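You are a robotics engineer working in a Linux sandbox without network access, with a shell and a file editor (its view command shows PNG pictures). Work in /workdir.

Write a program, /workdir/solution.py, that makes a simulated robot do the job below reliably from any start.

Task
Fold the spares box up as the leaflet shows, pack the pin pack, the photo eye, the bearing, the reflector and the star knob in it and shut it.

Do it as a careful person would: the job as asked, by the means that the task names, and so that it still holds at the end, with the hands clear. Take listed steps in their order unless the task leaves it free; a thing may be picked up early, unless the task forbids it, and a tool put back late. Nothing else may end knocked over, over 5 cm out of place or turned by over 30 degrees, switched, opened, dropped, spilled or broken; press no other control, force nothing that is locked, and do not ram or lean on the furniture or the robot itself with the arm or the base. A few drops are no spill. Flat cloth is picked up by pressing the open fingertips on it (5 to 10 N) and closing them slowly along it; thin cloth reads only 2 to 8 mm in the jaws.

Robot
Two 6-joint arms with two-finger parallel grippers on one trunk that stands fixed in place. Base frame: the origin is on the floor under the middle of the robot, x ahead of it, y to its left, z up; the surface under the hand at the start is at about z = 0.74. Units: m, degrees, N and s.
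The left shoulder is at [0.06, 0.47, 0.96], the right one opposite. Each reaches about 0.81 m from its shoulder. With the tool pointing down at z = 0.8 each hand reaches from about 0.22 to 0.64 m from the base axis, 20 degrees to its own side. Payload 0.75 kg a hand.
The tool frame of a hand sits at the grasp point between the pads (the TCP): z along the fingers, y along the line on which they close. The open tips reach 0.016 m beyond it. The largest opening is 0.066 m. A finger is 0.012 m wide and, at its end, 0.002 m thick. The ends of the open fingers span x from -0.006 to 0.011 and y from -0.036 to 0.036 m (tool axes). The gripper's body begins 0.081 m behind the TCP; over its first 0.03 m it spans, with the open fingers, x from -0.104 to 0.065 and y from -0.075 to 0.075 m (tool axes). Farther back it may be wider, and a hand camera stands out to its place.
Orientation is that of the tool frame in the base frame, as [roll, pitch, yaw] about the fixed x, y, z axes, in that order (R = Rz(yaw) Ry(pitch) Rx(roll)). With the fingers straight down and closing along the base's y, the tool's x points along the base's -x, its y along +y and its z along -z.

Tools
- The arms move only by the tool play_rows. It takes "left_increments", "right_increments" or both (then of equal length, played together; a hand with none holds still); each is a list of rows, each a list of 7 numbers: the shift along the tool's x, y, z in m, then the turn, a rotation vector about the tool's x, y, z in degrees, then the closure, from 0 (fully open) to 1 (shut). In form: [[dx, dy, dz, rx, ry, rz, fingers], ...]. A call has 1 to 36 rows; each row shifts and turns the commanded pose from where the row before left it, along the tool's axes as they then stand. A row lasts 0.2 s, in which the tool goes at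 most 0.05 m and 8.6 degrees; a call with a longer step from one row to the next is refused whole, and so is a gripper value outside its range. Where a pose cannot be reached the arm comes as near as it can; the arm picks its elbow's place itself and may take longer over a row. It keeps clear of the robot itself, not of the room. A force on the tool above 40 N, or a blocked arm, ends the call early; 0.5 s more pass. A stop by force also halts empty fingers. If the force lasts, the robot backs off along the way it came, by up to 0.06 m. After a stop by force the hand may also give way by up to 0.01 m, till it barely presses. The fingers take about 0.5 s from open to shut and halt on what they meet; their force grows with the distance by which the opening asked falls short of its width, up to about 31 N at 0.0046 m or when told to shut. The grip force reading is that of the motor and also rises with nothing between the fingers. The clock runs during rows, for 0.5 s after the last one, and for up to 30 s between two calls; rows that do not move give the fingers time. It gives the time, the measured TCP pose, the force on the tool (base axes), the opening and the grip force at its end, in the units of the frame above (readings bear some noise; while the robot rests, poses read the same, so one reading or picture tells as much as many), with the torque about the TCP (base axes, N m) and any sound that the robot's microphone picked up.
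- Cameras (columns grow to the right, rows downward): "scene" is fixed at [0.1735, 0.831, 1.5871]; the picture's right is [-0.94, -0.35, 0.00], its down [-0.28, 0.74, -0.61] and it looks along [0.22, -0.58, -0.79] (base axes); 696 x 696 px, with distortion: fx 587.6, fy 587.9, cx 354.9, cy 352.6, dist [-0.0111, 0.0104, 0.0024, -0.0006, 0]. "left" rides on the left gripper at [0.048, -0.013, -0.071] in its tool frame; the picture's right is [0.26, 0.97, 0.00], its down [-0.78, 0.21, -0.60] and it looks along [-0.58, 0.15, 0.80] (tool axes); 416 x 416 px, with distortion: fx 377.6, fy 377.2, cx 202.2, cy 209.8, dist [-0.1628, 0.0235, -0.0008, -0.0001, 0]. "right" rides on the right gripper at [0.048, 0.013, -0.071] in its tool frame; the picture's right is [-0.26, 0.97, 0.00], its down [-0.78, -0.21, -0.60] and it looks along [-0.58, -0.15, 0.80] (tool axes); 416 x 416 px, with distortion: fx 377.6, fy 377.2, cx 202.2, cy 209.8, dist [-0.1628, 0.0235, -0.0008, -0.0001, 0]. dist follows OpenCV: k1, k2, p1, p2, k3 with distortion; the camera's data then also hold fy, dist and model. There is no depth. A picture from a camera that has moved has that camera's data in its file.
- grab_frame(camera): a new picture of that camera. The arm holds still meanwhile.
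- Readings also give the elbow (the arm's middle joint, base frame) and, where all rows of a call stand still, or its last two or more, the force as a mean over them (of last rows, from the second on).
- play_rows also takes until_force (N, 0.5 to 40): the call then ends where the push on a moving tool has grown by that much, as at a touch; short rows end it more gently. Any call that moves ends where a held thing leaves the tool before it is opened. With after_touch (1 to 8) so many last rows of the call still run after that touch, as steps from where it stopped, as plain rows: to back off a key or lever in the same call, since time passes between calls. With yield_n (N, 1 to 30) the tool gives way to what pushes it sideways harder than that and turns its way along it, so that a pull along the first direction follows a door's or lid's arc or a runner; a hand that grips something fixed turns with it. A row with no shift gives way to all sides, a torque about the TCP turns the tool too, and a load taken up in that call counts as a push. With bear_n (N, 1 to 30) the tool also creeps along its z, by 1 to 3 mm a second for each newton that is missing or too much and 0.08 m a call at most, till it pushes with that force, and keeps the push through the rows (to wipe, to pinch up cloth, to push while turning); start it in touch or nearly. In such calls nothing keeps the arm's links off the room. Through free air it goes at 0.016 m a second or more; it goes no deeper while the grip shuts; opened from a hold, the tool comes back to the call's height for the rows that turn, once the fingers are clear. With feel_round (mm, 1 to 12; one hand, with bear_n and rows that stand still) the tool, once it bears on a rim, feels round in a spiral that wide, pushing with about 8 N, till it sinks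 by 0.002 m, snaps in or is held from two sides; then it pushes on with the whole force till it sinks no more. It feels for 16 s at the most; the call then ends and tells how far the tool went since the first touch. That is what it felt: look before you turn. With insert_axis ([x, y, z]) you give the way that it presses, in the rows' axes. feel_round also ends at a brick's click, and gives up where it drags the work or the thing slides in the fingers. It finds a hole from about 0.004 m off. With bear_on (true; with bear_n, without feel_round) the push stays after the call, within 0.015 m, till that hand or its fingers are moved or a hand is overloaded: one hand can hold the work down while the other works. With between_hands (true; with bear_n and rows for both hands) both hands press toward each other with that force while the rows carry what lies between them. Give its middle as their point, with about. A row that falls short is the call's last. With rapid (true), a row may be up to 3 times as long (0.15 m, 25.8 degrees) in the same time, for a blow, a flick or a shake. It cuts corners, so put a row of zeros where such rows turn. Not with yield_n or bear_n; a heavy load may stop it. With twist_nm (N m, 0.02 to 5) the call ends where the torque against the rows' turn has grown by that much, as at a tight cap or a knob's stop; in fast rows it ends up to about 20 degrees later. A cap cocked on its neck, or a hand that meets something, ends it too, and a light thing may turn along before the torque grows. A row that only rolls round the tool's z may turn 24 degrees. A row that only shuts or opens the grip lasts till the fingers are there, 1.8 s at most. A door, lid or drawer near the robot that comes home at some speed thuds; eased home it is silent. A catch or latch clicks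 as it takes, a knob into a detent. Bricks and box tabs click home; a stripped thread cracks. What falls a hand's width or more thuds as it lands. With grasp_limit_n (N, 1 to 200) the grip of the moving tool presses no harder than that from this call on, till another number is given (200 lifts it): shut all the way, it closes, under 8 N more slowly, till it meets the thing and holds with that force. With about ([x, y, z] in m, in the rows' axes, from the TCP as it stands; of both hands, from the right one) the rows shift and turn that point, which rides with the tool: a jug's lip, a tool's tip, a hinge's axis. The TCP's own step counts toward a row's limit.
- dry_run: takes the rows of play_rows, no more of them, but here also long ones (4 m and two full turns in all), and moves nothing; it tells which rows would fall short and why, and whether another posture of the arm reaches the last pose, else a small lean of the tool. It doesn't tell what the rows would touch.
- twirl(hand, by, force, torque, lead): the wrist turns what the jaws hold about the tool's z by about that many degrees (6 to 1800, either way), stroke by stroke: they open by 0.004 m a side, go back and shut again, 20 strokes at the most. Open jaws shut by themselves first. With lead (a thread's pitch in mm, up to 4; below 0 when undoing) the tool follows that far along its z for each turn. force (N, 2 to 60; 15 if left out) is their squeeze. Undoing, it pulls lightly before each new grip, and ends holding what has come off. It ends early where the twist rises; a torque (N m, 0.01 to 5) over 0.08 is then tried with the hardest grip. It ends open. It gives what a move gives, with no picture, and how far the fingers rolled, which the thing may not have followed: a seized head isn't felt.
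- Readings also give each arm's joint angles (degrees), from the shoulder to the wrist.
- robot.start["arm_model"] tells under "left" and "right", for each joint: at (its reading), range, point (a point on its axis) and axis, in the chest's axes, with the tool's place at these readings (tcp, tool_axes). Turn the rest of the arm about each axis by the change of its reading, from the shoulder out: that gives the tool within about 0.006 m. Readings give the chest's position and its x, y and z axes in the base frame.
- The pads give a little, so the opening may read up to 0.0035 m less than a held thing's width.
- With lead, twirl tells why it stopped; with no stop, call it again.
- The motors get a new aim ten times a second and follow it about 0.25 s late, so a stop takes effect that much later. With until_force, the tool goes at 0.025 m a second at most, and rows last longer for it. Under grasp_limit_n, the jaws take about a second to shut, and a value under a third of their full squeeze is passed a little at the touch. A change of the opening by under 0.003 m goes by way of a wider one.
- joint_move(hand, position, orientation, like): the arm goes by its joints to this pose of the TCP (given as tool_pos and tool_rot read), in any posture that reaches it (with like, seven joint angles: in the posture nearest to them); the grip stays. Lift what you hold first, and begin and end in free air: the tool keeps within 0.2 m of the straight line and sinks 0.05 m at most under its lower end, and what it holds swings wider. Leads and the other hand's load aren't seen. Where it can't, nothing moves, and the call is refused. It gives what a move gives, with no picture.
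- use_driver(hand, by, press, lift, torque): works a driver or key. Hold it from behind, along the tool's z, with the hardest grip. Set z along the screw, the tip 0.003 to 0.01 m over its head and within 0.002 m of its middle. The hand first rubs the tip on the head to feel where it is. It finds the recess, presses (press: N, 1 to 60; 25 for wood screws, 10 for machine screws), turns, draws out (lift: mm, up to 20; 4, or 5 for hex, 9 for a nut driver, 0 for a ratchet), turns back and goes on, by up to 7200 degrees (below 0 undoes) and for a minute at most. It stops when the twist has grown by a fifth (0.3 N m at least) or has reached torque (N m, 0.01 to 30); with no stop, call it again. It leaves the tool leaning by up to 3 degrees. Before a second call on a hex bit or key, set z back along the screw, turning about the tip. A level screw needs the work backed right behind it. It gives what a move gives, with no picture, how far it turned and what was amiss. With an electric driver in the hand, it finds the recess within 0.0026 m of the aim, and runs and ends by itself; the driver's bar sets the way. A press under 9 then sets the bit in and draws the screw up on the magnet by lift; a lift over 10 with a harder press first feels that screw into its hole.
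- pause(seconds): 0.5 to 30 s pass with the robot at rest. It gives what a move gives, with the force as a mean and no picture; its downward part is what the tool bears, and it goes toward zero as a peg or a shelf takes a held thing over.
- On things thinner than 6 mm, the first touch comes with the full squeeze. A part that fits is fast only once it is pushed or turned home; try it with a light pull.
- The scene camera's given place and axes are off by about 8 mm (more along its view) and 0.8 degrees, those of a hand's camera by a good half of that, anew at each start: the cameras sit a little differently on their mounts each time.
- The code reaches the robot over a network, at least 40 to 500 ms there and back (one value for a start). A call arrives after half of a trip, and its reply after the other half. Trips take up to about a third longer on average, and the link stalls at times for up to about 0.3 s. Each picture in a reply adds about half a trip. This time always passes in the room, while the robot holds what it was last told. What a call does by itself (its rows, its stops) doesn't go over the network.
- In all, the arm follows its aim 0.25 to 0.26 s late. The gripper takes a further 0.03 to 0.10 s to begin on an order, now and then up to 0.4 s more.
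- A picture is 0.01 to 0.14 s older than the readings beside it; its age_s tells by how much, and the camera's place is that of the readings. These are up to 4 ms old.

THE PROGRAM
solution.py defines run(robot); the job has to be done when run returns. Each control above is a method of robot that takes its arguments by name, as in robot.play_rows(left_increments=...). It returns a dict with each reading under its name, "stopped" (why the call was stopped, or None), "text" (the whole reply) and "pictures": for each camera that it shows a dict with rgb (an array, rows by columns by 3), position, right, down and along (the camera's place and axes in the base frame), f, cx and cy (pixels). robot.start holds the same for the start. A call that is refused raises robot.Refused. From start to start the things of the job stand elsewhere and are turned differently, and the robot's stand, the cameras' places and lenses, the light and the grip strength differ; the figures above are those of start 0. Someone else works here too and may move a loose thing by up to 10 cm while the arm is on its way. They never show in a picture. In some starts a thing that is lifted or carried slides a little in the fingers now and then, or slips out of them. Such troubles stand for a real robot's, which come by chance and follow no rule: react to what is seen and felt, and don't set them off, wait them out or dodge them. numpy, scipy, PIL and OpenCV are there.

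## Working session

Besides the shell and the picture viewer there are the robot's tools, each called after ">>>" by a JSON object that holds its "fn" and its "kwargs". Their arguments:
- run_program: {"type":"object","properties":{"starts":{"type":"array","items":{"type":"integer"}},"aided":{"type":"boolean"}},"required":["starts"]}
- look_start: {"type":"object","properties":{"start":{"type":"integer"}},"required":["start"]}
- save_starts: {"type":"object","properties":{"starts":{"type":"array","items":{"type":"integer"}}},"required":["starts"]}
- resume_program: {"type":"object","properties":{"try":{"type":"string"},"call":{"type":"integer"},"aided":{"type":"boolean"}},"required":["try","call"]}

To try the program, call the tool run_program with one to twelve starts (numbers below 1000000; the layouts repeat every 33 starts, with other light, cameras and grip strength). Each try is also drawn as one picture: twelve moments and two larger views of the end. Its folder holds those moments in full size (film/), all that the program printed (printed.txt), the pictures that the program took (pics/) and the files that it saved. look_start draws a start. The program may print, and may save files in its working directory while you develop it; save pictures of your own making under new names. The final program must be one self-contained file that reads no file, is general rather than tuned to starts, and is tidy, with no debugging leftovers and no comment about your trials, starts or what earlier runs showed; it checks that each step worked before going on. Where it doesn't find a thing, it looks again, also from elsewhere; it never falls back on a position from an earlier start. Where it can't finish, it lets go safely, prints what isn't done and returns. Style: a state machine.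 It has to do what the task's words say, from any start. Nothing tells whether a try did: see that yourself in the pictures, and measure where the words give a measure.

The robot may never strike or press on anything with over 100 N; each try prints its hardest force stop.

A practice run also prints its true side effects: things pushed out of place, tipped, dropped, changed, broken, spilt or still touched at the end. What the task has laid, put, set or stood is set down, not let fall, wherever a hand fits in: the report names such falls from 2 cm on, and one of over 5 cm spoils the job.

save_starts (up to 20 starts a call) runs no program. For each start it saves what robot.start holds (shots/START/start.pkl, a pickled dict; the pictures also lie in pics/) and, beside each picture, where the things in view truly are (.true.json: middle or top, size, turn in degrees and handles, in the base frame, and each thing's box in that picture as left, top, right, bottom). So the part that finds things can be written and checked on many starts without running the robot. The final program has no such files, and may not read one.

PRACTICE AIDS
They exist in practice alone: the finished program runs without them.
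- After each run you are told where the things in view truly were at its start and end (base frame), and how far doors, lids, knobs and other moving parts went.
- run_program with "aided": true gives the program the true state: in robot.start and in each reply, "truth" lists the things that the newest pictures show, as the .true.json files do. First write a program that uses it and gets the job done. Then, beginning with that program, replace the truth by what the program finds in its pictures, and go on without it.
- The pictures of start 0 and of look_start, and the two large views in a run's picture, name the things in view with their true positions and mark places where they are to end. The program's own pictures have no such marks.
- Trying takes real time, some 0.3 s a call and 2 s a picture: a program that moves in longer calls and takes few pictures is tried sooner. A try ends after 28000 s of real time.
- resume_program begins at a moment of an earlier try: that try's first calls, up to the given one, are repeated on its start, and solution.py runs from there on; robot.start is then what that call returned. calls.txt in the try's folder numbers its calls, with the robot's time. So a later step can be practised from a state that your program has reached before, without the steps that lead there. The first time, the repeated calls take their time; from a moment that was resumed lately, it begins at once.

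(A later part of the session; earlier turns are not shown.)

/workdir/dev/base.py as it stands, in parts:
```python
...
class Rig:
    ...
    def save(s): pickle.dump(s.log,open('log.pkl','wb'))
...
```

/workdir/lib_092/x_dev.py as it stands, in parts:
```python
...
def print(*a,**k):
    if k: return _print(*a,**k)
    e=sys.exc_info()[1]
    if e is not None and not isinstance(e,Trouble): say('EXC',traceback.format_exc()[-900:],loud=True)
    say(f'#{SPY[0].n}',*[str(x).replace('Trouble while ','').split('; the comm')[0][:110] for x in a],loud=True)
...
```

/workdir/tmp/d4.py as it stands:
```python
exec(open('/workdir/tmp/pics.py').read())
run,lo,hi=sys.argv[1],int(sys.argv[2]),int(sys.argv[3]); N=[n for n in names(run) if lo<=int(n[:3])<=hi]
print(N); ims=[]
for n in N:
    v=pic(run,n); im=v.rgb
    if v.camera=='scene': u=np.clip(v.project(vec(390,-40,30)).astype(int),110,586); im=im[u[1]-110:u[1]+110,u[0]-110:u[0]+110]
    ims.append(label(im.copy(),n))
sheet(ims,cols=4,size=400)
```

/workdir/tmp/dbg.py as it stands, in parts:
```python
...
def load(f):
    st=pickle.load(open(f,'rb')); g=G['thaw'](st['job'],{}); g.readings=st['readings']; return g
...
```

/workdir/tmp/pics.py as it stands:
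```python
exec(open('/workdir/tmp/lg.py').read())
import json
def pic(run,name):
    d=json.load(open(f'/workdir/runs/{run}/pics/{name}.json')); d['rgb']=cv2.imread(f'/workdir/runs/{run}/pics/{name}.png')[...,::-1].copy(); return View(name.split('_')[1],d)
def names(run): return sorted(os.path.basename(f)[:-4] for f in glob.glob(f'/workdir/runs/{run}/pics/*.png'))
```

View /workdir/tmp/m.png

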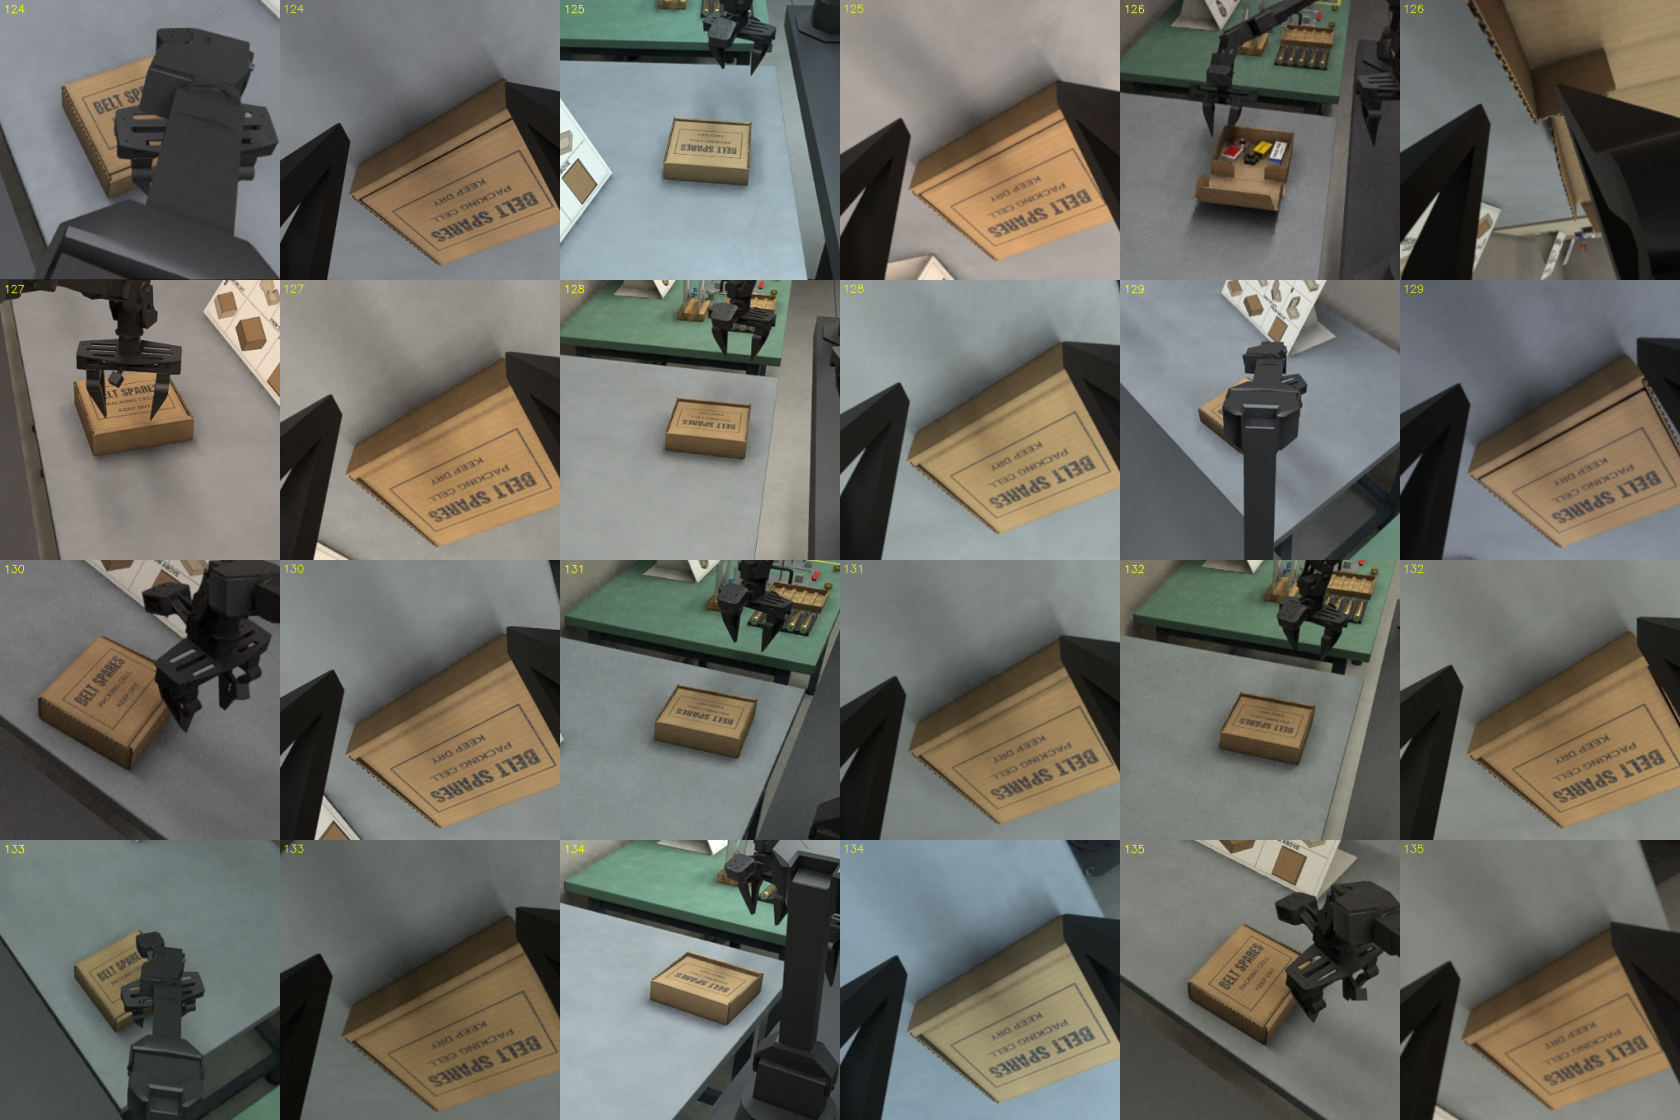

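>>> {"fn": "save_starts", "kwargs": {"starts": [126,128]}}

```text
shots/126: start.pkl, pics/000_scene.true.json, pics/000_right.true.json, pics/000_left.true.json
shots/128: start.pkl, pics/000_scene.true.json, pics/000_right.true.json, pics/000_left.true.json
```

```bash
cd /workdir && cat tmp/ends.py; ./mk && timeout 250 python tmp/replay.py 092_start126 2>&1 | tail -5; ./mk final; cmp solution.py runs/092_start124/solution.py; grep -v "^      \[" /tmp/r/log.txt | awk '/\] raise_back/{on=1} on' | cut -c1-170 | head -90
```

```text
exec(open('/workdir/tmp/pics.py').read())
ims=[]
for d in sorted(glob.glob(f'/workdir/runs/{sys.argv[1]}_*')):
    run=d.split('/')[-1]; N=names(run)
    s=[n for n in N if 'scene' in n][-1]; r=[n for n in N if 'right' in n][-1]
    v=pic(run,s); u=np.clip(v.project(vec(400,-40,30)).astype(int),170,526)
    ims.append(label(v.rgb[u[1]-170:u[1]+170,u[0]-170:u[0]+170].copy(),run[-3:])); ims.append(label(pic(run,r).rgb.copy(),run[-3:]))
sheet(ims,cols=6,size=280)
#361 rolling the front wall in: the box is not as it was
#368 rolling the front wall in: the box is not to be seen
#369 rolling the front wall in: the box is not to be seen
#390 rolling the front wall in: the box is not to be seen
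END #401 t=419 real 52s cpu 77s roll_front {'survey': 1, 'calibrate': 2, 'make_room': 1, 'fold_sides': 11, 'clear_stand': 5, 'fold_front_ears': 4, 'lift_front': 2, 'roll_front': 4}
```

```bash
cd /workdir && python tmp/d4.py 092_start126 530 600
```

```text
['531_right', '535_left', '536_scene', '541_left', '542_scene', '547_scene', '550_left', '551_scene', '556_scene', '559_left', '560_scene', '565_left', '566_scene', '568_left', '574_left', '575_scene', '582_left', '585_right', '586_scene', '593_right', '594_scene']
```

View /workdir/tmp/m.png

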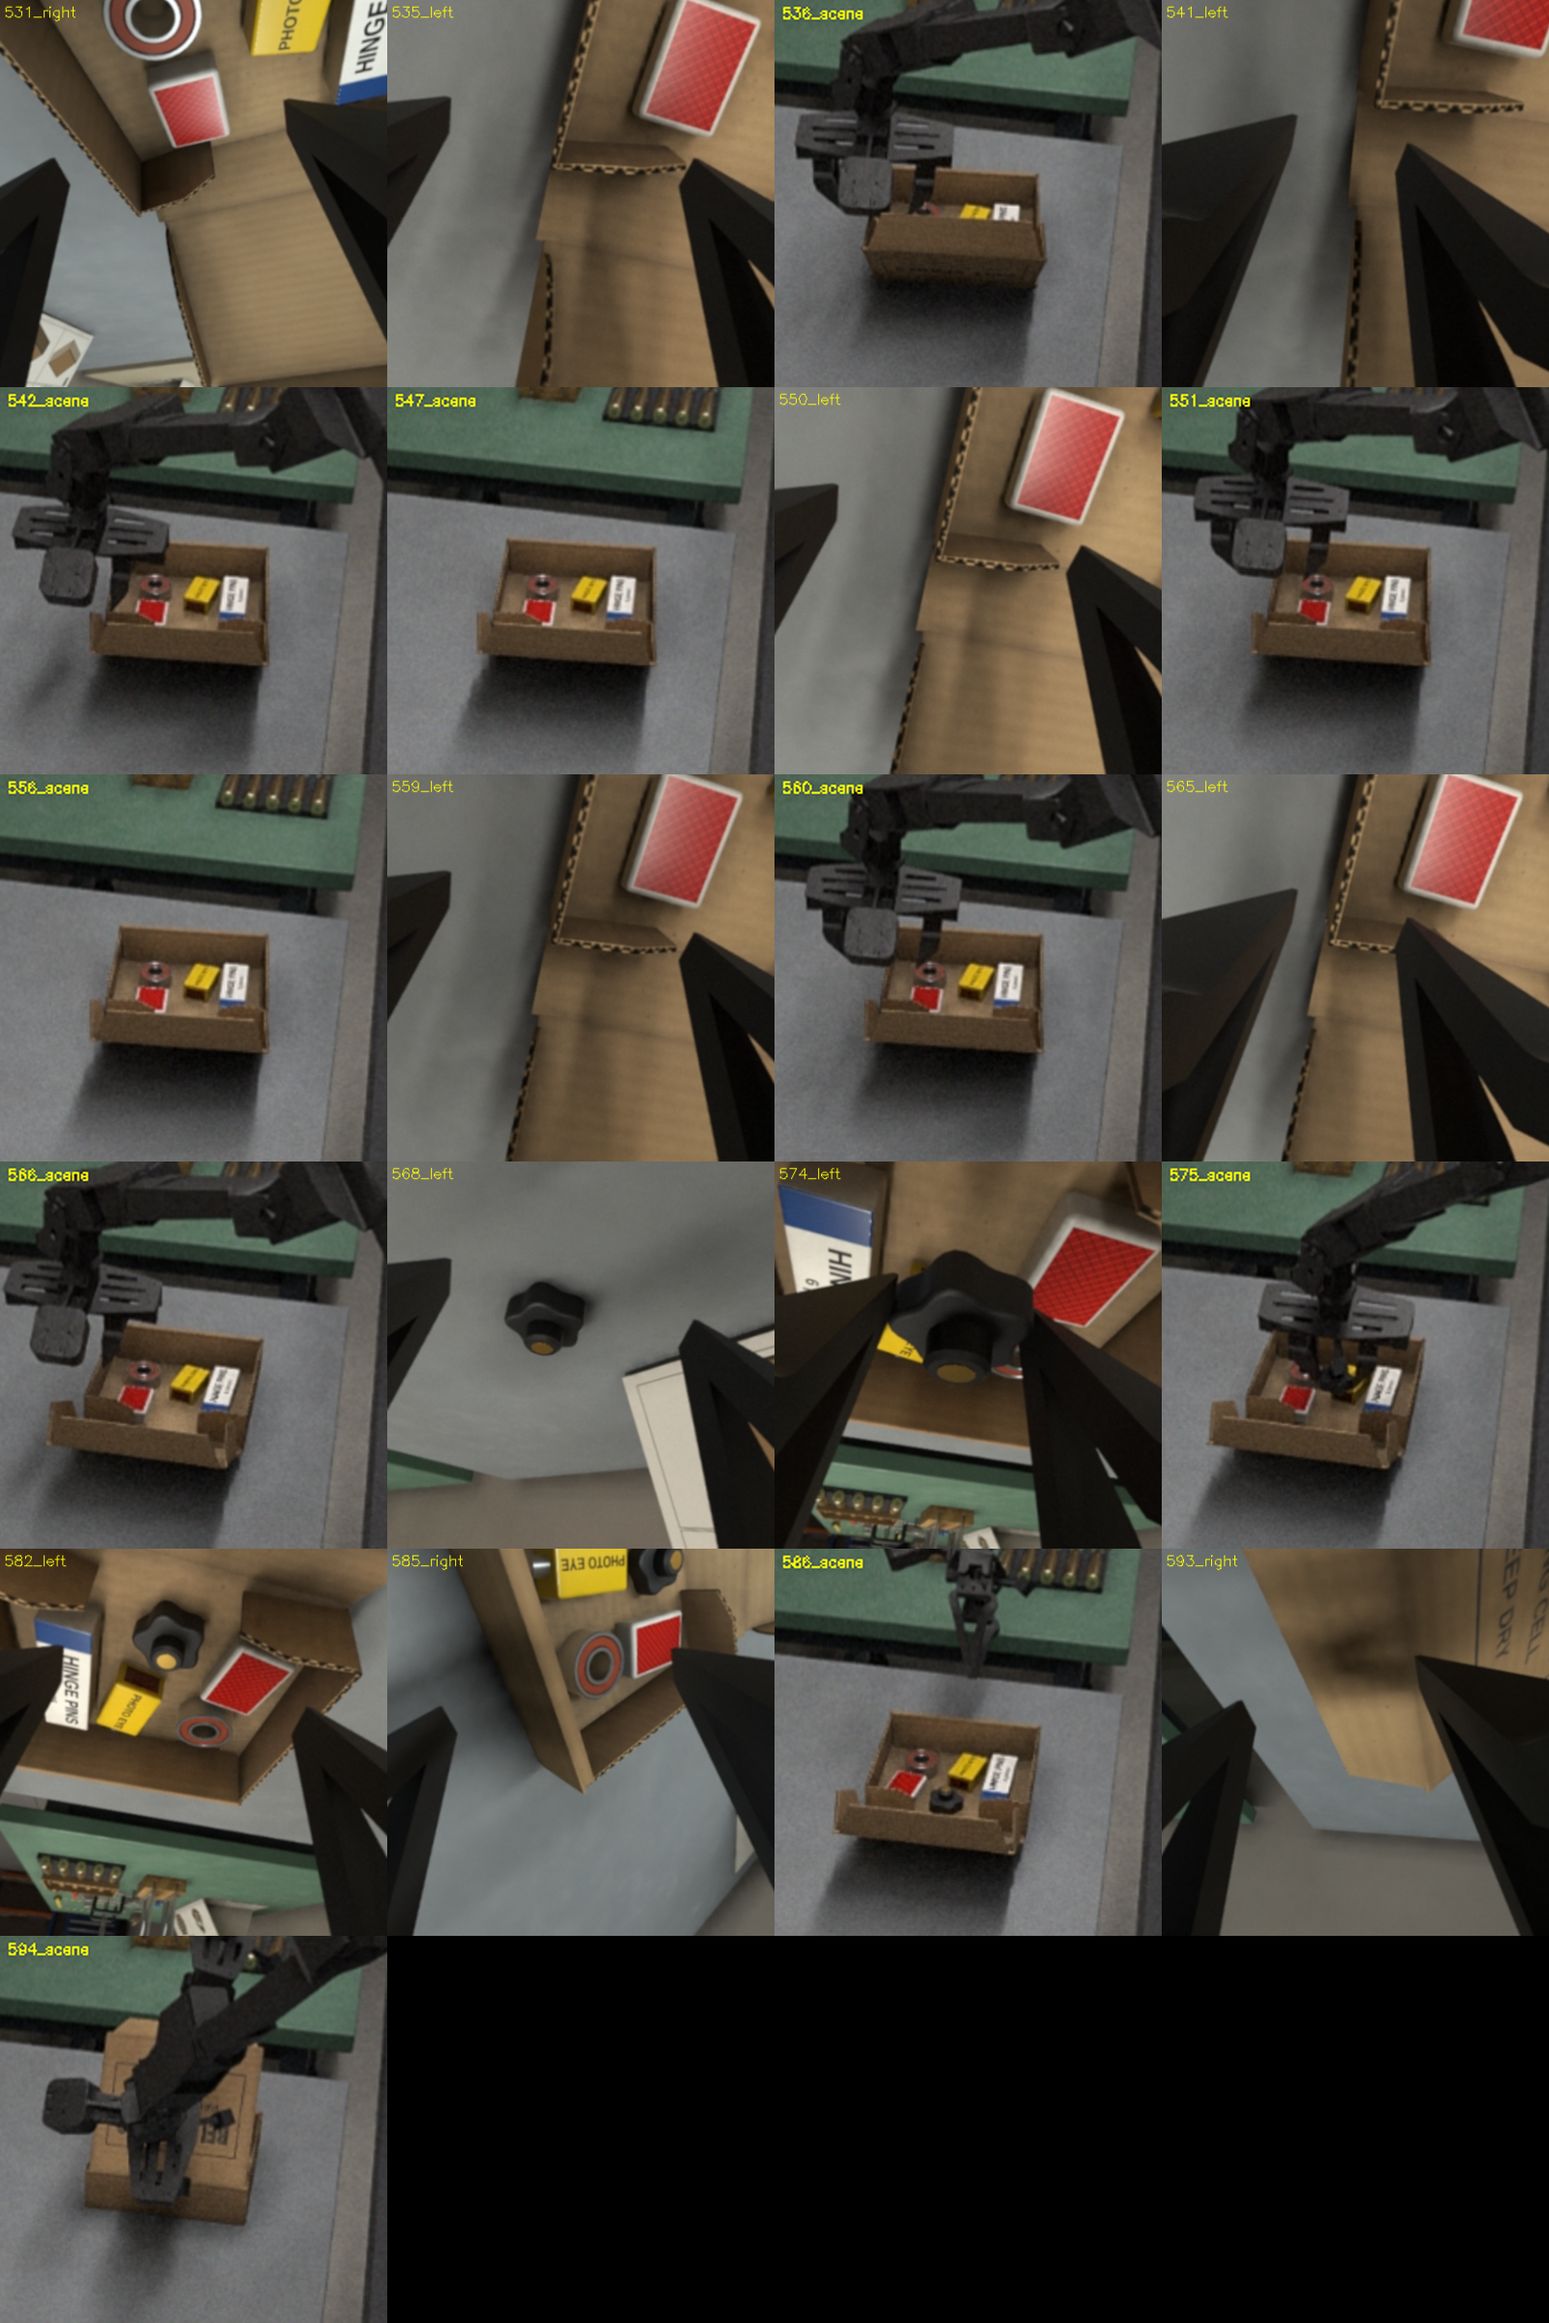

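```bash
cd /workdir && grep -n "def carry" -B42 -A62 lib/j_handle.py | cut -c1-150; grep -n "def look" -A48 lib/i_bench.py | cut -c1-150; cat tmp/replay.py
```

```text
167-            if hand == grip.hand and abs(pitch - grip.pitch) <= 12 and abs(grip.roll) <= 12:
168-                plans.append((grip.merit + margin - abs(pitch - grip.pitch) / 4, grip, lying, pitch))
169-        return max(plans)[1:] if plans else None
170-
171-    def stow(self, part, grip, lying, pitch):
172-        """Puts a part into its berth, and looks how it lies there."""
173-        hand = grip.hand
174-        if not self.take(part, grip):
175-            return
176-        _, p, R = self.berth(part, lying, pitch)
177-        self.travel(hand, p + 48 * Z, R, height=p[2] + 60)
178-        self.look(hand, 'scene', shift=4, enough=0.4)
179-        place, p, R = self.berth(part, lying, pitch)
180-        self.move(**{hand: [to(p + 45 * Z, R)]}, free=True)
181-        self.set_down(hand, place, p, R)
182-        self.travel(hand, *peering(part.p + 45 * Z, R), WIDEST)
183-        if not self.spot(part, self.look(hand, shift=4, enough=0.4), 35, 0.15):
184-            part.fallen = True
185-            self.seek(part, hand)
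186-
187-    # ---- the box
188-
189-    def courses(self, goal, cloud):
190-        """Runs of boxes from where the box stands to a goal that keep it clear of things and of the robot, the plainest first."""
191-        def spare(b):
192-            x = (b.p + points @ b.R.T)[:, 0]
193-            return vec(outside(outline, b.local(low)).min(), x[points[:, 2] > 12].min() - PLATFORM_EDGE, (x.min() - 80) / 2)
194-        box = self.box
195-        points, low = box.local(box_cloud(box)), cloud[cloud[:, 2] < 60]
196-        start, end = (np.r_[b.at(0, 60)[:2], b.yaw] for b in (box, goal))
197-        outline, found = hull_of(points), []
198-        wanted = np.minimum(15, spare(box) - 2)
199-        turns = [turn for turn in wrap(goal.yaw - box.yaw) + vec(0, -360, 360) if abs(turn) < 250]
200-        for via, turn in product([None, *product((370, 410, 330, 450), (200, 280, 360, 440, 120))], turns):
201-            end[2] = start[2] + turn
202-            keys = [start, end] if via is None else [start, np.r_[via, start[2]], np.r_[via, end[2]], end]
203-            stands = np.concatenate([np.linspace(a, b, int(max(np.linalg.norm((b - a)[:2]) / 30, abs(b - a)[2] / 8)) + 2)[1:]
204-                                     for a, b in zip(keys, keys[1:])])
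205-            boxes = [Box(vec(x, y, 0) - rot(yaw * Z) @ vec(0, 60, 0), rot(yaw * Z), box.fold) for x, y, yaw in stands]
206-            found.append((min(0, *((spare(b) - wanted).min() for b in boxes)), boxes))
207-        return sorted(found, key=lambda f: -f[0])
208-
209:    def carry(self, goal):
210-        """Pinches a side that stands up and carries the box by it."""
211-        cloud, plans = self.obstacles(box=False), []
212-        holds = [(hand, (sign, mark, yaw, pitch)) for hand in HANDS for pitch in (0, -15, 15, -30) for yaw in (-90, 90)
213-                 for sign, mark in ((-1, '-'), (1, '+')) if self.box.fold['side' + mark] > 60]
214-
215-        def pinch(box, sign, mark, yaw, pitch):
216-            fold = box.fold['side' + mark]
217-            fold += np.clip(91 - fold, 0, 6)
218-            return (box.at(sign * (86.5 + 22 * cos(fold)), 45, CARD / 2 + 22 * sin(fold)),
219-                    box.R @ tool(yaw, sign * (fold - 90), 0) @ rot(pitch * Y))
220-        for (lack, boxes), (hand, hold) in product(self.courses(goal, cloud), holds):
221-            plans.append((lack + self.ease(hand, [pinch(b, *hold) for b in [self.box] + boxes], cloud, 30), boxes, hand, hold))
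222-            if plans[-1][0] > 7:
223-                break
224-        margin, boxes, hand, hold = max(plans, key=lambda plan: plan[0])
225-        if margin < -10:
226-            raise Trouble('there is no way to carry the box')
227-        self.rest(OTHER[hand])
228-        p, R = pinch(self.box, *hold)
229-        self.travel(hand, p - 55 * R[:, 2], R, WIDEST)
230-        self.look(hand, shift=4)
231-        p, R = pinch(self.box, *hold)
232-        self.move(**{hand: [to(p - 35 * R[:, 2], R, 30), to(p)]}, stride=10, free=True)
233-        self.move(**{hand: [to(gap=0), to(), to()]}, grip=200)
234-        if not 0.7 < self.arm[hand].opening < 6:
235-            raise Trouble('the side of the box is not in the fingers')
236-        path = [pinch(b, *hold) for b in [self.box] + boxes]
237-        self.move(**{hand: [to(p + 4 * Z, R) for p, R in path] + [to(*path[-1])]}, stride=16, turn=4.5, holding=True)
238-        self.belief.expect_box(goal.p, goal.yaw)
239-        p, R = path[-1]
240-        self.move(**{hand: [to(gap=30), to(), to(), to(p - 55 * R[:, 2])]}, stride=15, free=True)
241-        self.look(hand, 'scene', shift=8)
242-
243-    def back_off(self, part):
244-        """Carries the box a little way, to where it leaves the hands most room at a part."""
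245-        cloud = self.obstacles(box=False)
246-        places = [Box(self.box.p + 70 * heading(a), self.box.R, self.box.fold) for a in range(0, 360, 45)]
247-        places = [box for box in places if self.table.margin(box.p) > 70 and self.courses(box, cloud)[0][0] > -3]
248-        if places:
249-            self.carry(max(places, key=lambda box: max((grip.merit for grip in self.grips(part, box)), default=-99)))
250-
251-    def drag(self, p):
252-        """Slides the flat blank under a fingertip."""
253-        cloud, plans = self.obstacles(box=False), []
254-        start = self.box.at(0, 55, CARD)
255-        end = start + p - self.box.p
256-        for hand, lean in product(HANDS, (0, 15, 30)):
257-            outwards = bearing(start - SHOULDER[hand])
258-            R = tool(outwards, lean, outwards)
259-            plans.append((self.ease(hand, [(start, R), (start + 50 * Z, R), (end, R)], cloud, 0) - lean / 10, hand, lean, R))
260-        _, hand, _, R = max(plans, key=lambda plan: plan[0])
261-        self.rest(OTHER[hand])
262-        self.travel(hand, start + 50 * Z, R, 0)
263-        self.move(**{hand: [to(start), to(push=-8 * Z), to(end), to(), to(push=0)]}, stride=8)
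264-        self.belief.expect_box(self.box.p + (self.arm[hand].pose[0] - start))
265-        self.move(**{hand: [to(end + 70 * Z)]}, free=True)
266-        self.look(hand, 'scene', shift=12)
267-
268-    def hold(self, hand, y, lean, force):
269-        """Presses the base down with the shut fingers of one hand, which leans away to its own side."""
270-        if self.arm[hand].push.any():
271-            return
138:    def look(self, *cameras, shift=2.5, enough=0.5):
139-        """Fits the box to new pictures, and gives the first of them. After repeated trouble a poorer fit will do."""
140-        views, enough = [self.picture(camera) for camera in cameras], max(0.3, enough - 0.06 * self.stuck)
141-        self.belief.expect_box(shift=shift, turn=shift / 2.5)
142-        self.belief.loosen_folds(1.0)
143-        best = self.best_fit(self.belief, views)
144-        if best.agreement() < enough and 'scene' not in cameras:
145-            views.append(self.picture('scene'))
146-            best = self.best_fit(self.belief, views)
147-        if best.agreement() < enough:
148-            raise Trouble('the box is not as it was')
149-        self.believe(best, views)
150-        return views[0]
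151-
152-    def find_box(self, view):
153-        """Looks for the box in a picture, where it was and then all over; tells whether it is there."""
154-        trials = []
155-        for box in [self.box] * self.box_found + search_box(view, self.box, range(-180, 180, 4))[:3]:
156-            trial = self.belief.copy()
157-            trial.expect_box(box.p, box.yaw, 60, 5)
158-            trial.loosen_folds(2.0)
159-            trials.append(self.best_fit(trial, [view], 14))
160-            if trials[-1].agreement() > 0.65:
161-                break
162-        best = max(trials, key=lambda belief: belief.merit, default=None)
163-        if best is None or best.agreement() < (0.45 if view.camera == 'scene' else 0.6) or best.matched.sum() < 60:
164-            return False
165-        self.believe(best, [view])
166-        self.box_found = True
167-        return True
168-
169-    def sight_box(self, hand):
170-        """Fits the box to a hand's picture, however far off that hand's readings may be; tells whether that worked."""
171-        view, trial = self.picture(hand), self.belief.copy()
172-        for box in search_box(view, trial.box, trial.box.yaw + np.arange(-9, 10, 3))[:1]:
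173-            trial.take_in(view, box)
174-        if trial.fit([view], 20).agreement() < 0.65 or trial.matched.sum() < 60:
175-            return False
176-        self.believe(trial, [view])
177-        self.arm[hand].settle()
178-        return True
179-
180-    def viewpoints(self, hand, target, distances):
181-        """Free poses from which the hand camera sees a spot: distance, pose and wrist angles."""
182-        cloud, azimuth, found = self.obstacles(hand), bearing(target - SHOULDER[hand]), []
183-        for distance, swing, elevation, spin in product(distances, (0, -30, 30, -60, 60), (60, 45, 33), (0, -40, 40, -80, 80)):
184-            p, R = self.aimed(hand, target, distance, azimuth + swing, elevation, spin)
185-            if 240 < p[0] < 540 and p[2] > 85 and -R[2, 2] > cos(40) and self.ease(hand, [(p, R)], cloud) > 10:
186-                wrist = inverse(hand, p, R)[3:]
"""replay.py RUN [last picture]: runs the dev solution.py on the recorded pictures of a try, with an ideal robot"""
import sys,os,glob,json,cv2,time
sys.path.insert(0,'/workdir/tmp'); import fake; from fake import *
run=sys.argv[1]; n=int(run.split('start')[1]); last=int(sys.argv[2]) if len(sys.argv)>2 else 9999
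N=[x for x in sorted(os.path.basename(f)[:-4] for f in glob.glob(f'/workdir/runs/{run}/pics/*.png')) if not x.startswith('000')]
calls=[l.split() for l in open(f'/workdir/runs/{run}/calls.txt') if l.split()[0].isdigit()]
grabs=[i for i,c in enumerate(calls) if c[-1]=='grab_frame']
os.makedirs('/tmp/r',exist_ok=True); os.chdir('/tmp/r'); G=fake.G={}; exec(compile(open('/workdir/solution.py').read(),'solution.py','exec'),G)
class Rep(Fake):
    i=0
    def fresh(s,k): return 0<k<len(grabs) and any(c[-1]=='pause' and float(c[1])-float(b[1])<4.5 for b,c in zip(calls[grabs[k-1]:grabs[k]],calls[grabs[k-1]+1:grabs[k]]))
    def pause(s,**kw):
        st=G['SPY'][0].job.state
        s.r['left_finger_force']=s.r['right_finger_force']=0 if st=='lift_front' and s.fresh(s.i+3) else 10
        return s.out()
    def grab_frame(s,camera):
        while s.i<len(N) and camera not in N[s.i]: G['say']('SKIPPED',N[s.i],'for',camera); s.i+=1
        if s.i>=len(N) or int(N[s.i][:3])>last: raise KeyboardInterrupt
        name=N[s.i]; s.i+=1; d=json.load(open(f'/workdir/runs/{run}/pics/{name}.json')); d['rgb']=cv2.imread(f'/workdir/runs/{run}/pics/{name}.png')[...,::-1].copy()
        off=np.linalg.norm(np.subtract(Fake.grab_frame(s,camera)['pictures'][camera]['position'],d['position']))*1000
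        b=G['SPY'][0].job.belief; G['say'](f'      [{name} off {off:.0f}] R',b.x[18:24],b.x[30:36],'L',b.x[0:6],b.x[12:18],'box',b.box.p[:2],round(b.box.yaw,1))
        return dict(s.out(),pictures={camera:d})
f=Rep(n); J=G['Job']; take=J.take
def take2(g,part,gr): f.min[gr.hand]=part.width; return take(g,part,gr)
J.take=take2; sd=J.set_down
def sd2(g,h,*a): sd(g,h,*a); f.min[h]=2
J.set_down=sd2
G['run'](f)
```

```bash
cd /workdir && python tmp/d4.py 092_start126 463 531 && python - <<'EOF'
from PIL import Image
im=Image.open('/workdir/tmp/m.png'); im.resize((im.width*3//4,im.height*3//4)).save('/workdir/tmp/m1.png')
EOF
python tmp/d4.py 092_start126 593 660 && python - <<'EOF'
from PIL import Image
im=Image.open('/workdir/tmp/m.png'); im.resize((im.width*3//4,im.height*3//4)).save('/workdir/tmp/m2.png')
EOF
```

```text
['463_scene', '464_right', '468_left', '474_left', '475_scene', '482_left', '485_right', '491_right', '492_scene', '499_right', '501_right', '507_right', '508_scene', '515_right', '517_right', '523_right', '524_scene', '531_right']
['593_right', '594_scene', '609_scene', '612_left', '613_scene', '621_scene', '623_left', '624_scene', '628_scene', '630_left', '631_scene', '635_scene', '637_left', '638_scene', '643_left', '644_scene', '648_scene', '650_right', '652_right', '654_right', '659_right', '660_scene']
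```

View /workdir/tmp/m2.png

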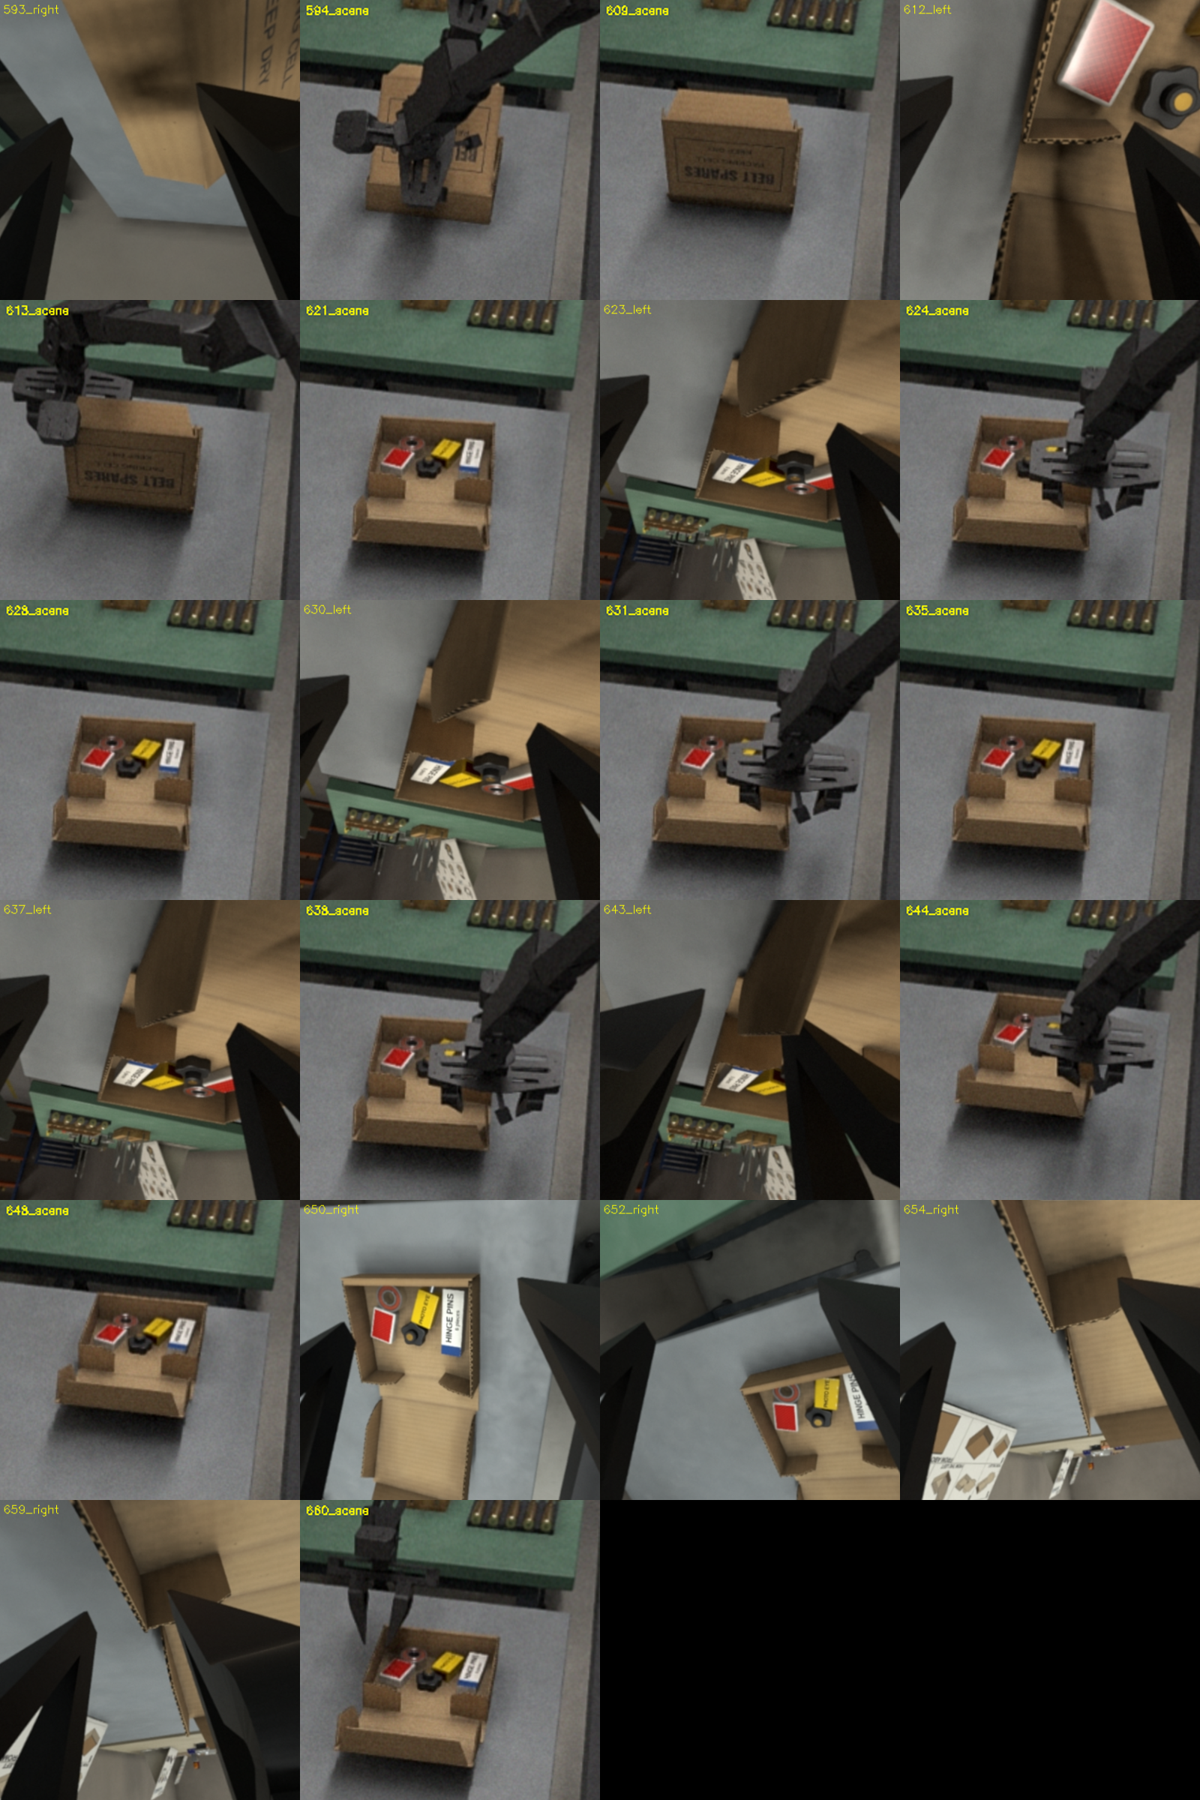

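```bash
cd /workdir && cat > tmp/q126.py <<'EOF'
exec(open('/workdir/tmp/pics.py').read())
for n in ['535_left','541_left','550_left','559_left','565_left','612_left','623_left','637_left','643_left']:
    d=json.load(open(f'/workdir/runs/092_start126/pics/{n}.json'))
    C=np.c_[d['right'],d['down'],d['along']]; T=np.c_[[0.26,0.97,0],[-0.78,0.21,-0.60],[-0.58,0.15,0.80]]; R=C@np.linalg.inv(T)
    p=(np.array(d['position'])-R@[0.048,-0.013,-0.071])*1000-[0,0,740]; print(n,p.round(),'z',R[:,2].round(2),'x',R[:,0].round(2),'y',R[:,1].round(2))
EOF
python tmp/q126.py; ./mk && timeout 100 python tmp/replay.py 092_start128 130 2>&1 | tail -3; ./mk final; grep -v "^      \[" /tmp/r/log.txt | awk '/\] fold_sides/{on=1} on' | cut -c1-150 | head -24; grep -n "cannot reach" -B28 -A6 lib/e_arm.py | cut -c1-150; grep -n "def ease" -A22 lib/*.py | cut -c1-160;  grep -n "def obstacles" -A16 lib/*.py | cut -c1-160; grep -n "def box_cloud" -A10 lib/*.py | cut -c1-160
```

```text
535_left [459.  80.  89.] z [ 0.  -0.3 -1. ] x [ 0.1 -0.9  0.3] y [-1.  -0.1  0. ]
541_left [466.  71.  73.] z [-0.  -0.2 -1. ] x [ 0.  -1.   0.2] y [-1.  0.  0.]
550_left [458.  42.  94.] z [ 0.  -0.3 -1. ] x [ 0.1 -0.9  0.3] y [-1.  -0.1  0. ]
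559_left [458.  44.  93.] z [ 0.  -0.3 -1. ] x [ 0.1 -0.9  0.3] y [-1.  -0.1  0. ]
565_left [476.  68.  91.] z [-0.  -0.3 -1. ] x [-0.  -1.   0.3] y [-1.  0.  0.]
612_left [472.  41.  93.] z [-0.  -0.3 -1. ] x [ 0.  -1.   0.3] y [-1. -0.  0.]
623_left [304. 135.  86.] z [ 0.  -0.5 -0.9] x [-0.1  0.8 -0.5] y [ 1.   0.1 -0. ]
637_left [302. 148.  88.] z [ 0.  -0.5 -0.9] x [-0.1  0.8 -0.5] y [ 1.   0.1 -0. ]
643_left [308.  83.  83.] z [-0.  -0.5 -0.9] x [-0.   0.9 -0.5] y [ 1.  0. -0.]
#121 folding up the sides: the left hand cannot reach [504. 342.  12.]
#131 folding up the sides: the left hand cannot reach [500. 313.  12.]
END #134 t=138 real 21s cpu 29s fold_sides {'survey': 1, 'calibrate': 2, 'make_room': 1, 'fold_sides': 9}
#18 t=36 [6s cpu 7] fold_sides
 #18 work side- 0 along0 pitch0 at [505.  309.8] -14
  #20 look l 155/24  
  #22 look l 111/2  
  #41 look l+s 601/51  ->side-=9
 #41 work side- 10 along0 pitch0 at [506.8 309.1] -14
  #43 look l 104/15  
  #59 look l+s 492/44  ->side-=35
 #59 work side- 35 along0 pitch-20 at [523.1 308.4] -12
  #61 look l 148/4  
  #76 look l+s 488/33  ->side-=72
 #76 work side- 72 along0 pitch-20 at [528.  308.3] -11
  #78 look l 157/12  
  #87 look l+s 525/33  ->side-=75 ->front ear-=1 ->back ear-=2
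 #87 work side- 75 along-30 pitch-20 at [549.4 307.4] -6
  #89 look l 177/8  
#91 folding up the sides: the left hand cannot reach [504. 342.  12.]
#91 t=86 [11s cpu 16] recover
  #95 look s 521/43  ->side-=76 ->front ear-=1 ->back ear-=-14
   spot pin pack s True
   spot photo eye s True
   spot bearing s True
   spot reflector s True
   spot star knob s True
82-        half = self.opening / 2
83-        corners = np.array([(x, y, z) for z, low, high in ((1, half, half + 5), (-30, half, half + 22), (-62, 0.5 * half, half + 30))
84-                            for y in (low, high) for x in (-9, 10)])
85-        return [p + corners * (1, side, 1) @ R.T for side in (-1, 1)]
86-
87-    def cloud(self):
88-        """Points all over the hand and the forearm."""
89-        joints, _, p, R = chain(self.hand, self.joints + self.rig.belief.offsets(self.hand))
90-        hand = [np.stack(np.meshgrid(*[np.linspace(a, b, int((b - a) / 25) + 2) for a, b in block.T]), -1).reshape(-1, 3)
91-                for block in hand_blocks(self.opening)]
92-        forearm = np.linspace(joints[2], joints[3], 10)[:, None] + LINK_RADIUS * np.r_[np.eye(3), -np.eye(3)]
93-        return np.r_[p + np.concatenate(hand) @ R.T, forearm.reshape(-1, 3)]
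94-
95-    def settle(self):
96-        """In free air: takes the arm's aim to be the one that leaves it where it now rests."""
97-        self.goal = self.joints
98-        self.aim = forward(self.hand, self.goal + trailing(self.goal, self.way))
99-        self.p, self.R = self.pose
100-
101-    def halt(self):
102-        """After a stop the robot holds the arm where it stands, and pushes no more."""
103-        self.way, self.push = np.zeros(6), np.zeros(3)
104-        self.settle()
105-        if self.squeeze < 3:
106-            self.gap = self.order = min(self.opening, WIDEST)
107-
108-    def solve(self, p, R):
109-        if room(self.hand, p, R) < 0:
110:            raise Trouble(f'the {self.hand} hand cannot reach {p.round()}')
111-        return inverse(self.hand, p, R) - self.rig.belief.offsets(self.hand)
112-
113-    def steps(self, waypoints, stride, turn):
114-        p, R, gap, push = self.p, self.R, self.gap, self.push
115-        steps = []
116-        for waypoint in waypoints:
lib/i_bench.py:51:    def ease(self, hand, poses, cloud, gap=WIDEST, load=None):
lib/i_bench.py-52-        """The least margin, in degrees of joint travel or millimetres of clearance, of some poses; at most AMPLE."""
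lib/i_bench.py-53-        least = min([AMPLE] + [room(hand, *pose[:2]) for pose in poses])
lib/i_bench.py-54-        if least < 0:
lib/i_bench.py-55-            return least - AMPLE
lib/i_bench.py-56-        blocks = hand_blocks(gap) if load is None else np.r_[hand_blocks(gap), [load.block]]
lib/i_bench.py-57-        return min([least] + [min(stoop(hand, *pose[:2]), clearance(hand, *pose[:2], blocks, cloud)) for pose in poses])
lib/i_bench.py-58-
lib/i_bench.py-59-    def travel(self, hand, p, R, gap=None, height=80.0):
lib/i_bench.py-60-        """Through free air: up, across by the joints and down again, as low as the things in the way allow."""
lib/i_bench.py-61-        arm, cloud, routes = self.arm[hand], self.obstacles(hand), []
lib/i_bench.py-62-        for rise, draw in product((0, 30, 70, 130), (0, 120)):
lib/i_bench.py-63-            ends = [raised(hand, at, axes, height + rise) for at, axes in ((arm.p, arm.R), (p, R))]
lib/i_bench.py-64-            if min(room(hand, *end) for end in ends) < 0:
lib/i_bench.py-65-                continue
lib/i_bench.py-66-            first, last = (inverse(hand, *end) for end in ends)
lib/i_bench.py-67-            route = []
lib/i_bench.py-68-            for t in np.linspace(0, 1, int(np.abs(last - first).max() / 7) + 2):
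lib/i_bench.py-69-                at, axes = forward(hand, first + (last - first) * t)
lib/i_bench.py-70-                at = at + draw * sin(180 * t) * unit((SHOULDER[hand] - at) * (1, 1, 0))
lib/i_bench.py-71-                route.append(raised(hand, at, axes, min(ends[0][0][2], ends[1][0][2])))
lib/i_bench.py-72-            spare = [clearance(hand, *pose, hand_blocks(max(arm.gap, gap or 0)) if arm.load is None else
lib/i_bench.py-73-                               np.r_[hand_blocks(arm.opening), [arm.load.block]], cloud)
lib/i_bench.py:39:    def obstacles(self, hand=None, box=None, without=None):
lib/i_bench.py-40-        """Points on all that a hand must keep clear of; with a hand named, on the other arm too.
lib/i_bench.py-41-
lib/i_bench.py-42-        The box counts as it stands, unless another one is given in its stead or False leaves it out.
lib/i_bench.py-43-        """
lib/i_bench.py-44-        clouds = [self.table.leaflet] + ([self.arm[OTHER[hand]].cloud()] if hand else [vec(2000, 0, 0)[None]])
lib/i_bench.py-45-        clouds += [part.points() for part in self.parts if part.p is not None and part is not without]
lib/i_bench.py-46-        if box is not False and self.box_found:
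lib/i_bench.py-47-            cloud = box_cloud(box or self.box)
lib/i_bench.py-48-            clouds.append(cloud[cloud[:, 2] > 8])
lib/i_bench.py-49-        return np.concatenate(clouds)
lib/i_bench.py-50-
lib/i_bench.py-51-    def ease(self, hand, poses, cloud, gap=WIDEST, load=None):
lib/i_bench.py-52-        """The least margin, in degrees of joint travel or millimetres of clearance, of some poses; at most AMPLE."""
lib/i_bench.py-53-        least = min([AMPLE] + [room(hand, *pose[:2]) for pose in poses])
lib/i_bench.py-54-        if least < 0:
lib/i_bench.py-55-            return least - AMPLE
lib/c_see.py:187:def box_cloud(box):
lib/c_see.py-188-    """Points along all the borders of the box's panels and across the lid."""
lib/c_see.py-189-    frames = box.frames()
lib/c_see.py-190-    R, t = (np.array([frames[name][k] for name in NAMES])[RIM_PANEL[::4]] for k in (0, 1))
lib/c_see.py-191-    lid = np.array(list(product(range(-60, 61, 20), range(140, 261, 20), [0]))) @ frames['lid'][0].T + frames['lid'][1]
lib/c_see.py-192-    return np.r_[t + np.einsum('nij,nj->ni', R, RIM_POINT[::4]), lid]
lib/c_see.py-193-
lib/c_see.py-194-
lib/c_see.py-195-def hull_of(points):
lib/c_see.py-196-    return cv2.convexHull(points[:, :2].astype(np.float32))[:, 0].astype(float)
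lib/c_see.py-197-
```

```bash
cd /workdir && cat dev/v4.py; cat tmp/fall; grep -h "\] pack\|\] shut" runs/085_start212/log.txt runs/085_start213/log.txt runs/085_start214/log.txt; grep -c "carry from" runs/085_*/log.txt | tr '\n' ' '; for f in runs/06[6-9]_*/log.txt runs/08[25]_*/log.txt; do awk -v f=$f '/\] pack/{on=1} on&&/carry from/{print f,$0}' $f; done | cut -c1-150; ls runs/085_start212 | tr '\n' ' '
```

```text
MOST_TROUBLES=10
SKIP=set()
for k,v in {'roll_front':7,'crease_lid':32,'fold_back_ears':6,'raise_back':6,'pack':20,'shut':3,'fold_front_ears':14}.items(): Job.STATES[k]=(Job.STATES[k][0],v)
#!/bin/bash
cd /workdir; L=${@:-$(seq 0 32)}; echo $L | tr ' ' '\n' | OMP_NUM_THREADS=1 OPENBLAS_NUM_THREADS=1 xargs -P2 -n3 python tmp/fake.py 2>&1 | sort -n | cut -c1-260
#448 t=971 [1130s cpu 75] pack
#467 t=1005 [1162s cpu 78] pack
#551 t=1148 [1311s cpu 86] pack
#559 t=1166 [1334s cpu 87] pack
#575 t=1193 [1373s cpu 88] shut
#448 t=892 [1079s cpu 73] pack
#483 t=950 [1130s cpu 77] pack
#535 t=1033 [1208s cpu 82] pack
#567 t=1080 [1261s cpu 84] shut
#444 t=887 [1059s cpu 70] pack
#469 t=929 [1099s cpu 75] pack
#504 t=987 [1152s cpu 79] pack
#516 t=1009 [1175s cpu 81] pack
#524 t=1026 [1194s cpu 82] pack
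#575 t=1108 [1289s cpu 86] pack
#591 t=1134 [1330s cpu 88] shut
runs/085_start101/log.txt:2 runs/085_start104/log.txt:2 runs/085_start107/log.txt:1 runs/085_start212/log.txt:1 runs/085_start213/log.txt:1 runs/085_start214/log.txt:1 runs/085_start215/log.txt:1 runs/085_start216/log.txt:1 runs/085_start217/log.txt:1 runs/085_start218/log.txt:6 runs/085_start219/log.txt:1 runs/085_start220/log.txt:1 runs/067_start41/log.txt  #555 carry from [364.5 -23.8] 4 to [388.   2.]
runs/067_start41/log.txt  #676 carry from [380.2   7.7] -89 to [388.   2.]
runs/068_start60/log.txt  #614 carry from [393.7  -6.3] 6 to [388.   2.]
runs/082_start53/log.txt  #520 carry from [371.8 -11.9] 7 to [388.   2.]
runs/082_start80/log.txt  #454 carry from [375.8 -24. ] 2 to [388.   2.]
runs/085_start218/log.txt  #625 carry from [377.4  -5.5] 6 to [388.   2.]
runs/085_start218/log.txt  #713 carry from [420.   -0.4] -2 to [388.   2.]
runs/085_start218/log.txt  #722 carry from [418.4 -17.6] -7 to [388.   2.]
runs/085_start218/log.txt  #729 carry from [417.5 -22. ] -9 to [388.   2.]
runs/085_start218/log.txt  #736 carry from [416.1 -27.6] -10 to [388.   2.]
calls.pkl calls.txt ck_0.pkl ck_10.pkl ck_103.pkl ck_115.pkl ck_124.pkl ck_136.pkl ck_148.pkl ck_159.pkl ck_171.pkl ck_183.pkl ck_19.pkl ck_192.pkl ck_207.pkl ck_218.pkl ck_219.pkl ck_237.pkl ck_263.pkl ck_264.pkl ck_279.pkl ck_289.pkl ck_290.pkl ck_3.pkl ck_310.pkl ck_320.pkl ck_331.pkl ck_34.pkl ck_342.pkl ck_353.pkl ck_370.pkl ck_380.pkl ck_389.pkl ck_400.pkl ck_416.pkl ck_426.pkl ck_439.pkl ck_44.pkl ck_447.pkl ck_448.pkl ck_461.pkl ck_467.pkl ck_483.pkl ck_499.pkl ck_515.pkl ck_53.pkl ck_532.pkl ck_545.pkl ck_551.pkl ck_555.pkl ck_559.pkl ck_575.pkl ck_64.pkl ck_82.pkl ck_93.pkl film film.png log.pkl log.txt pics printed.txt solution.py 
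```

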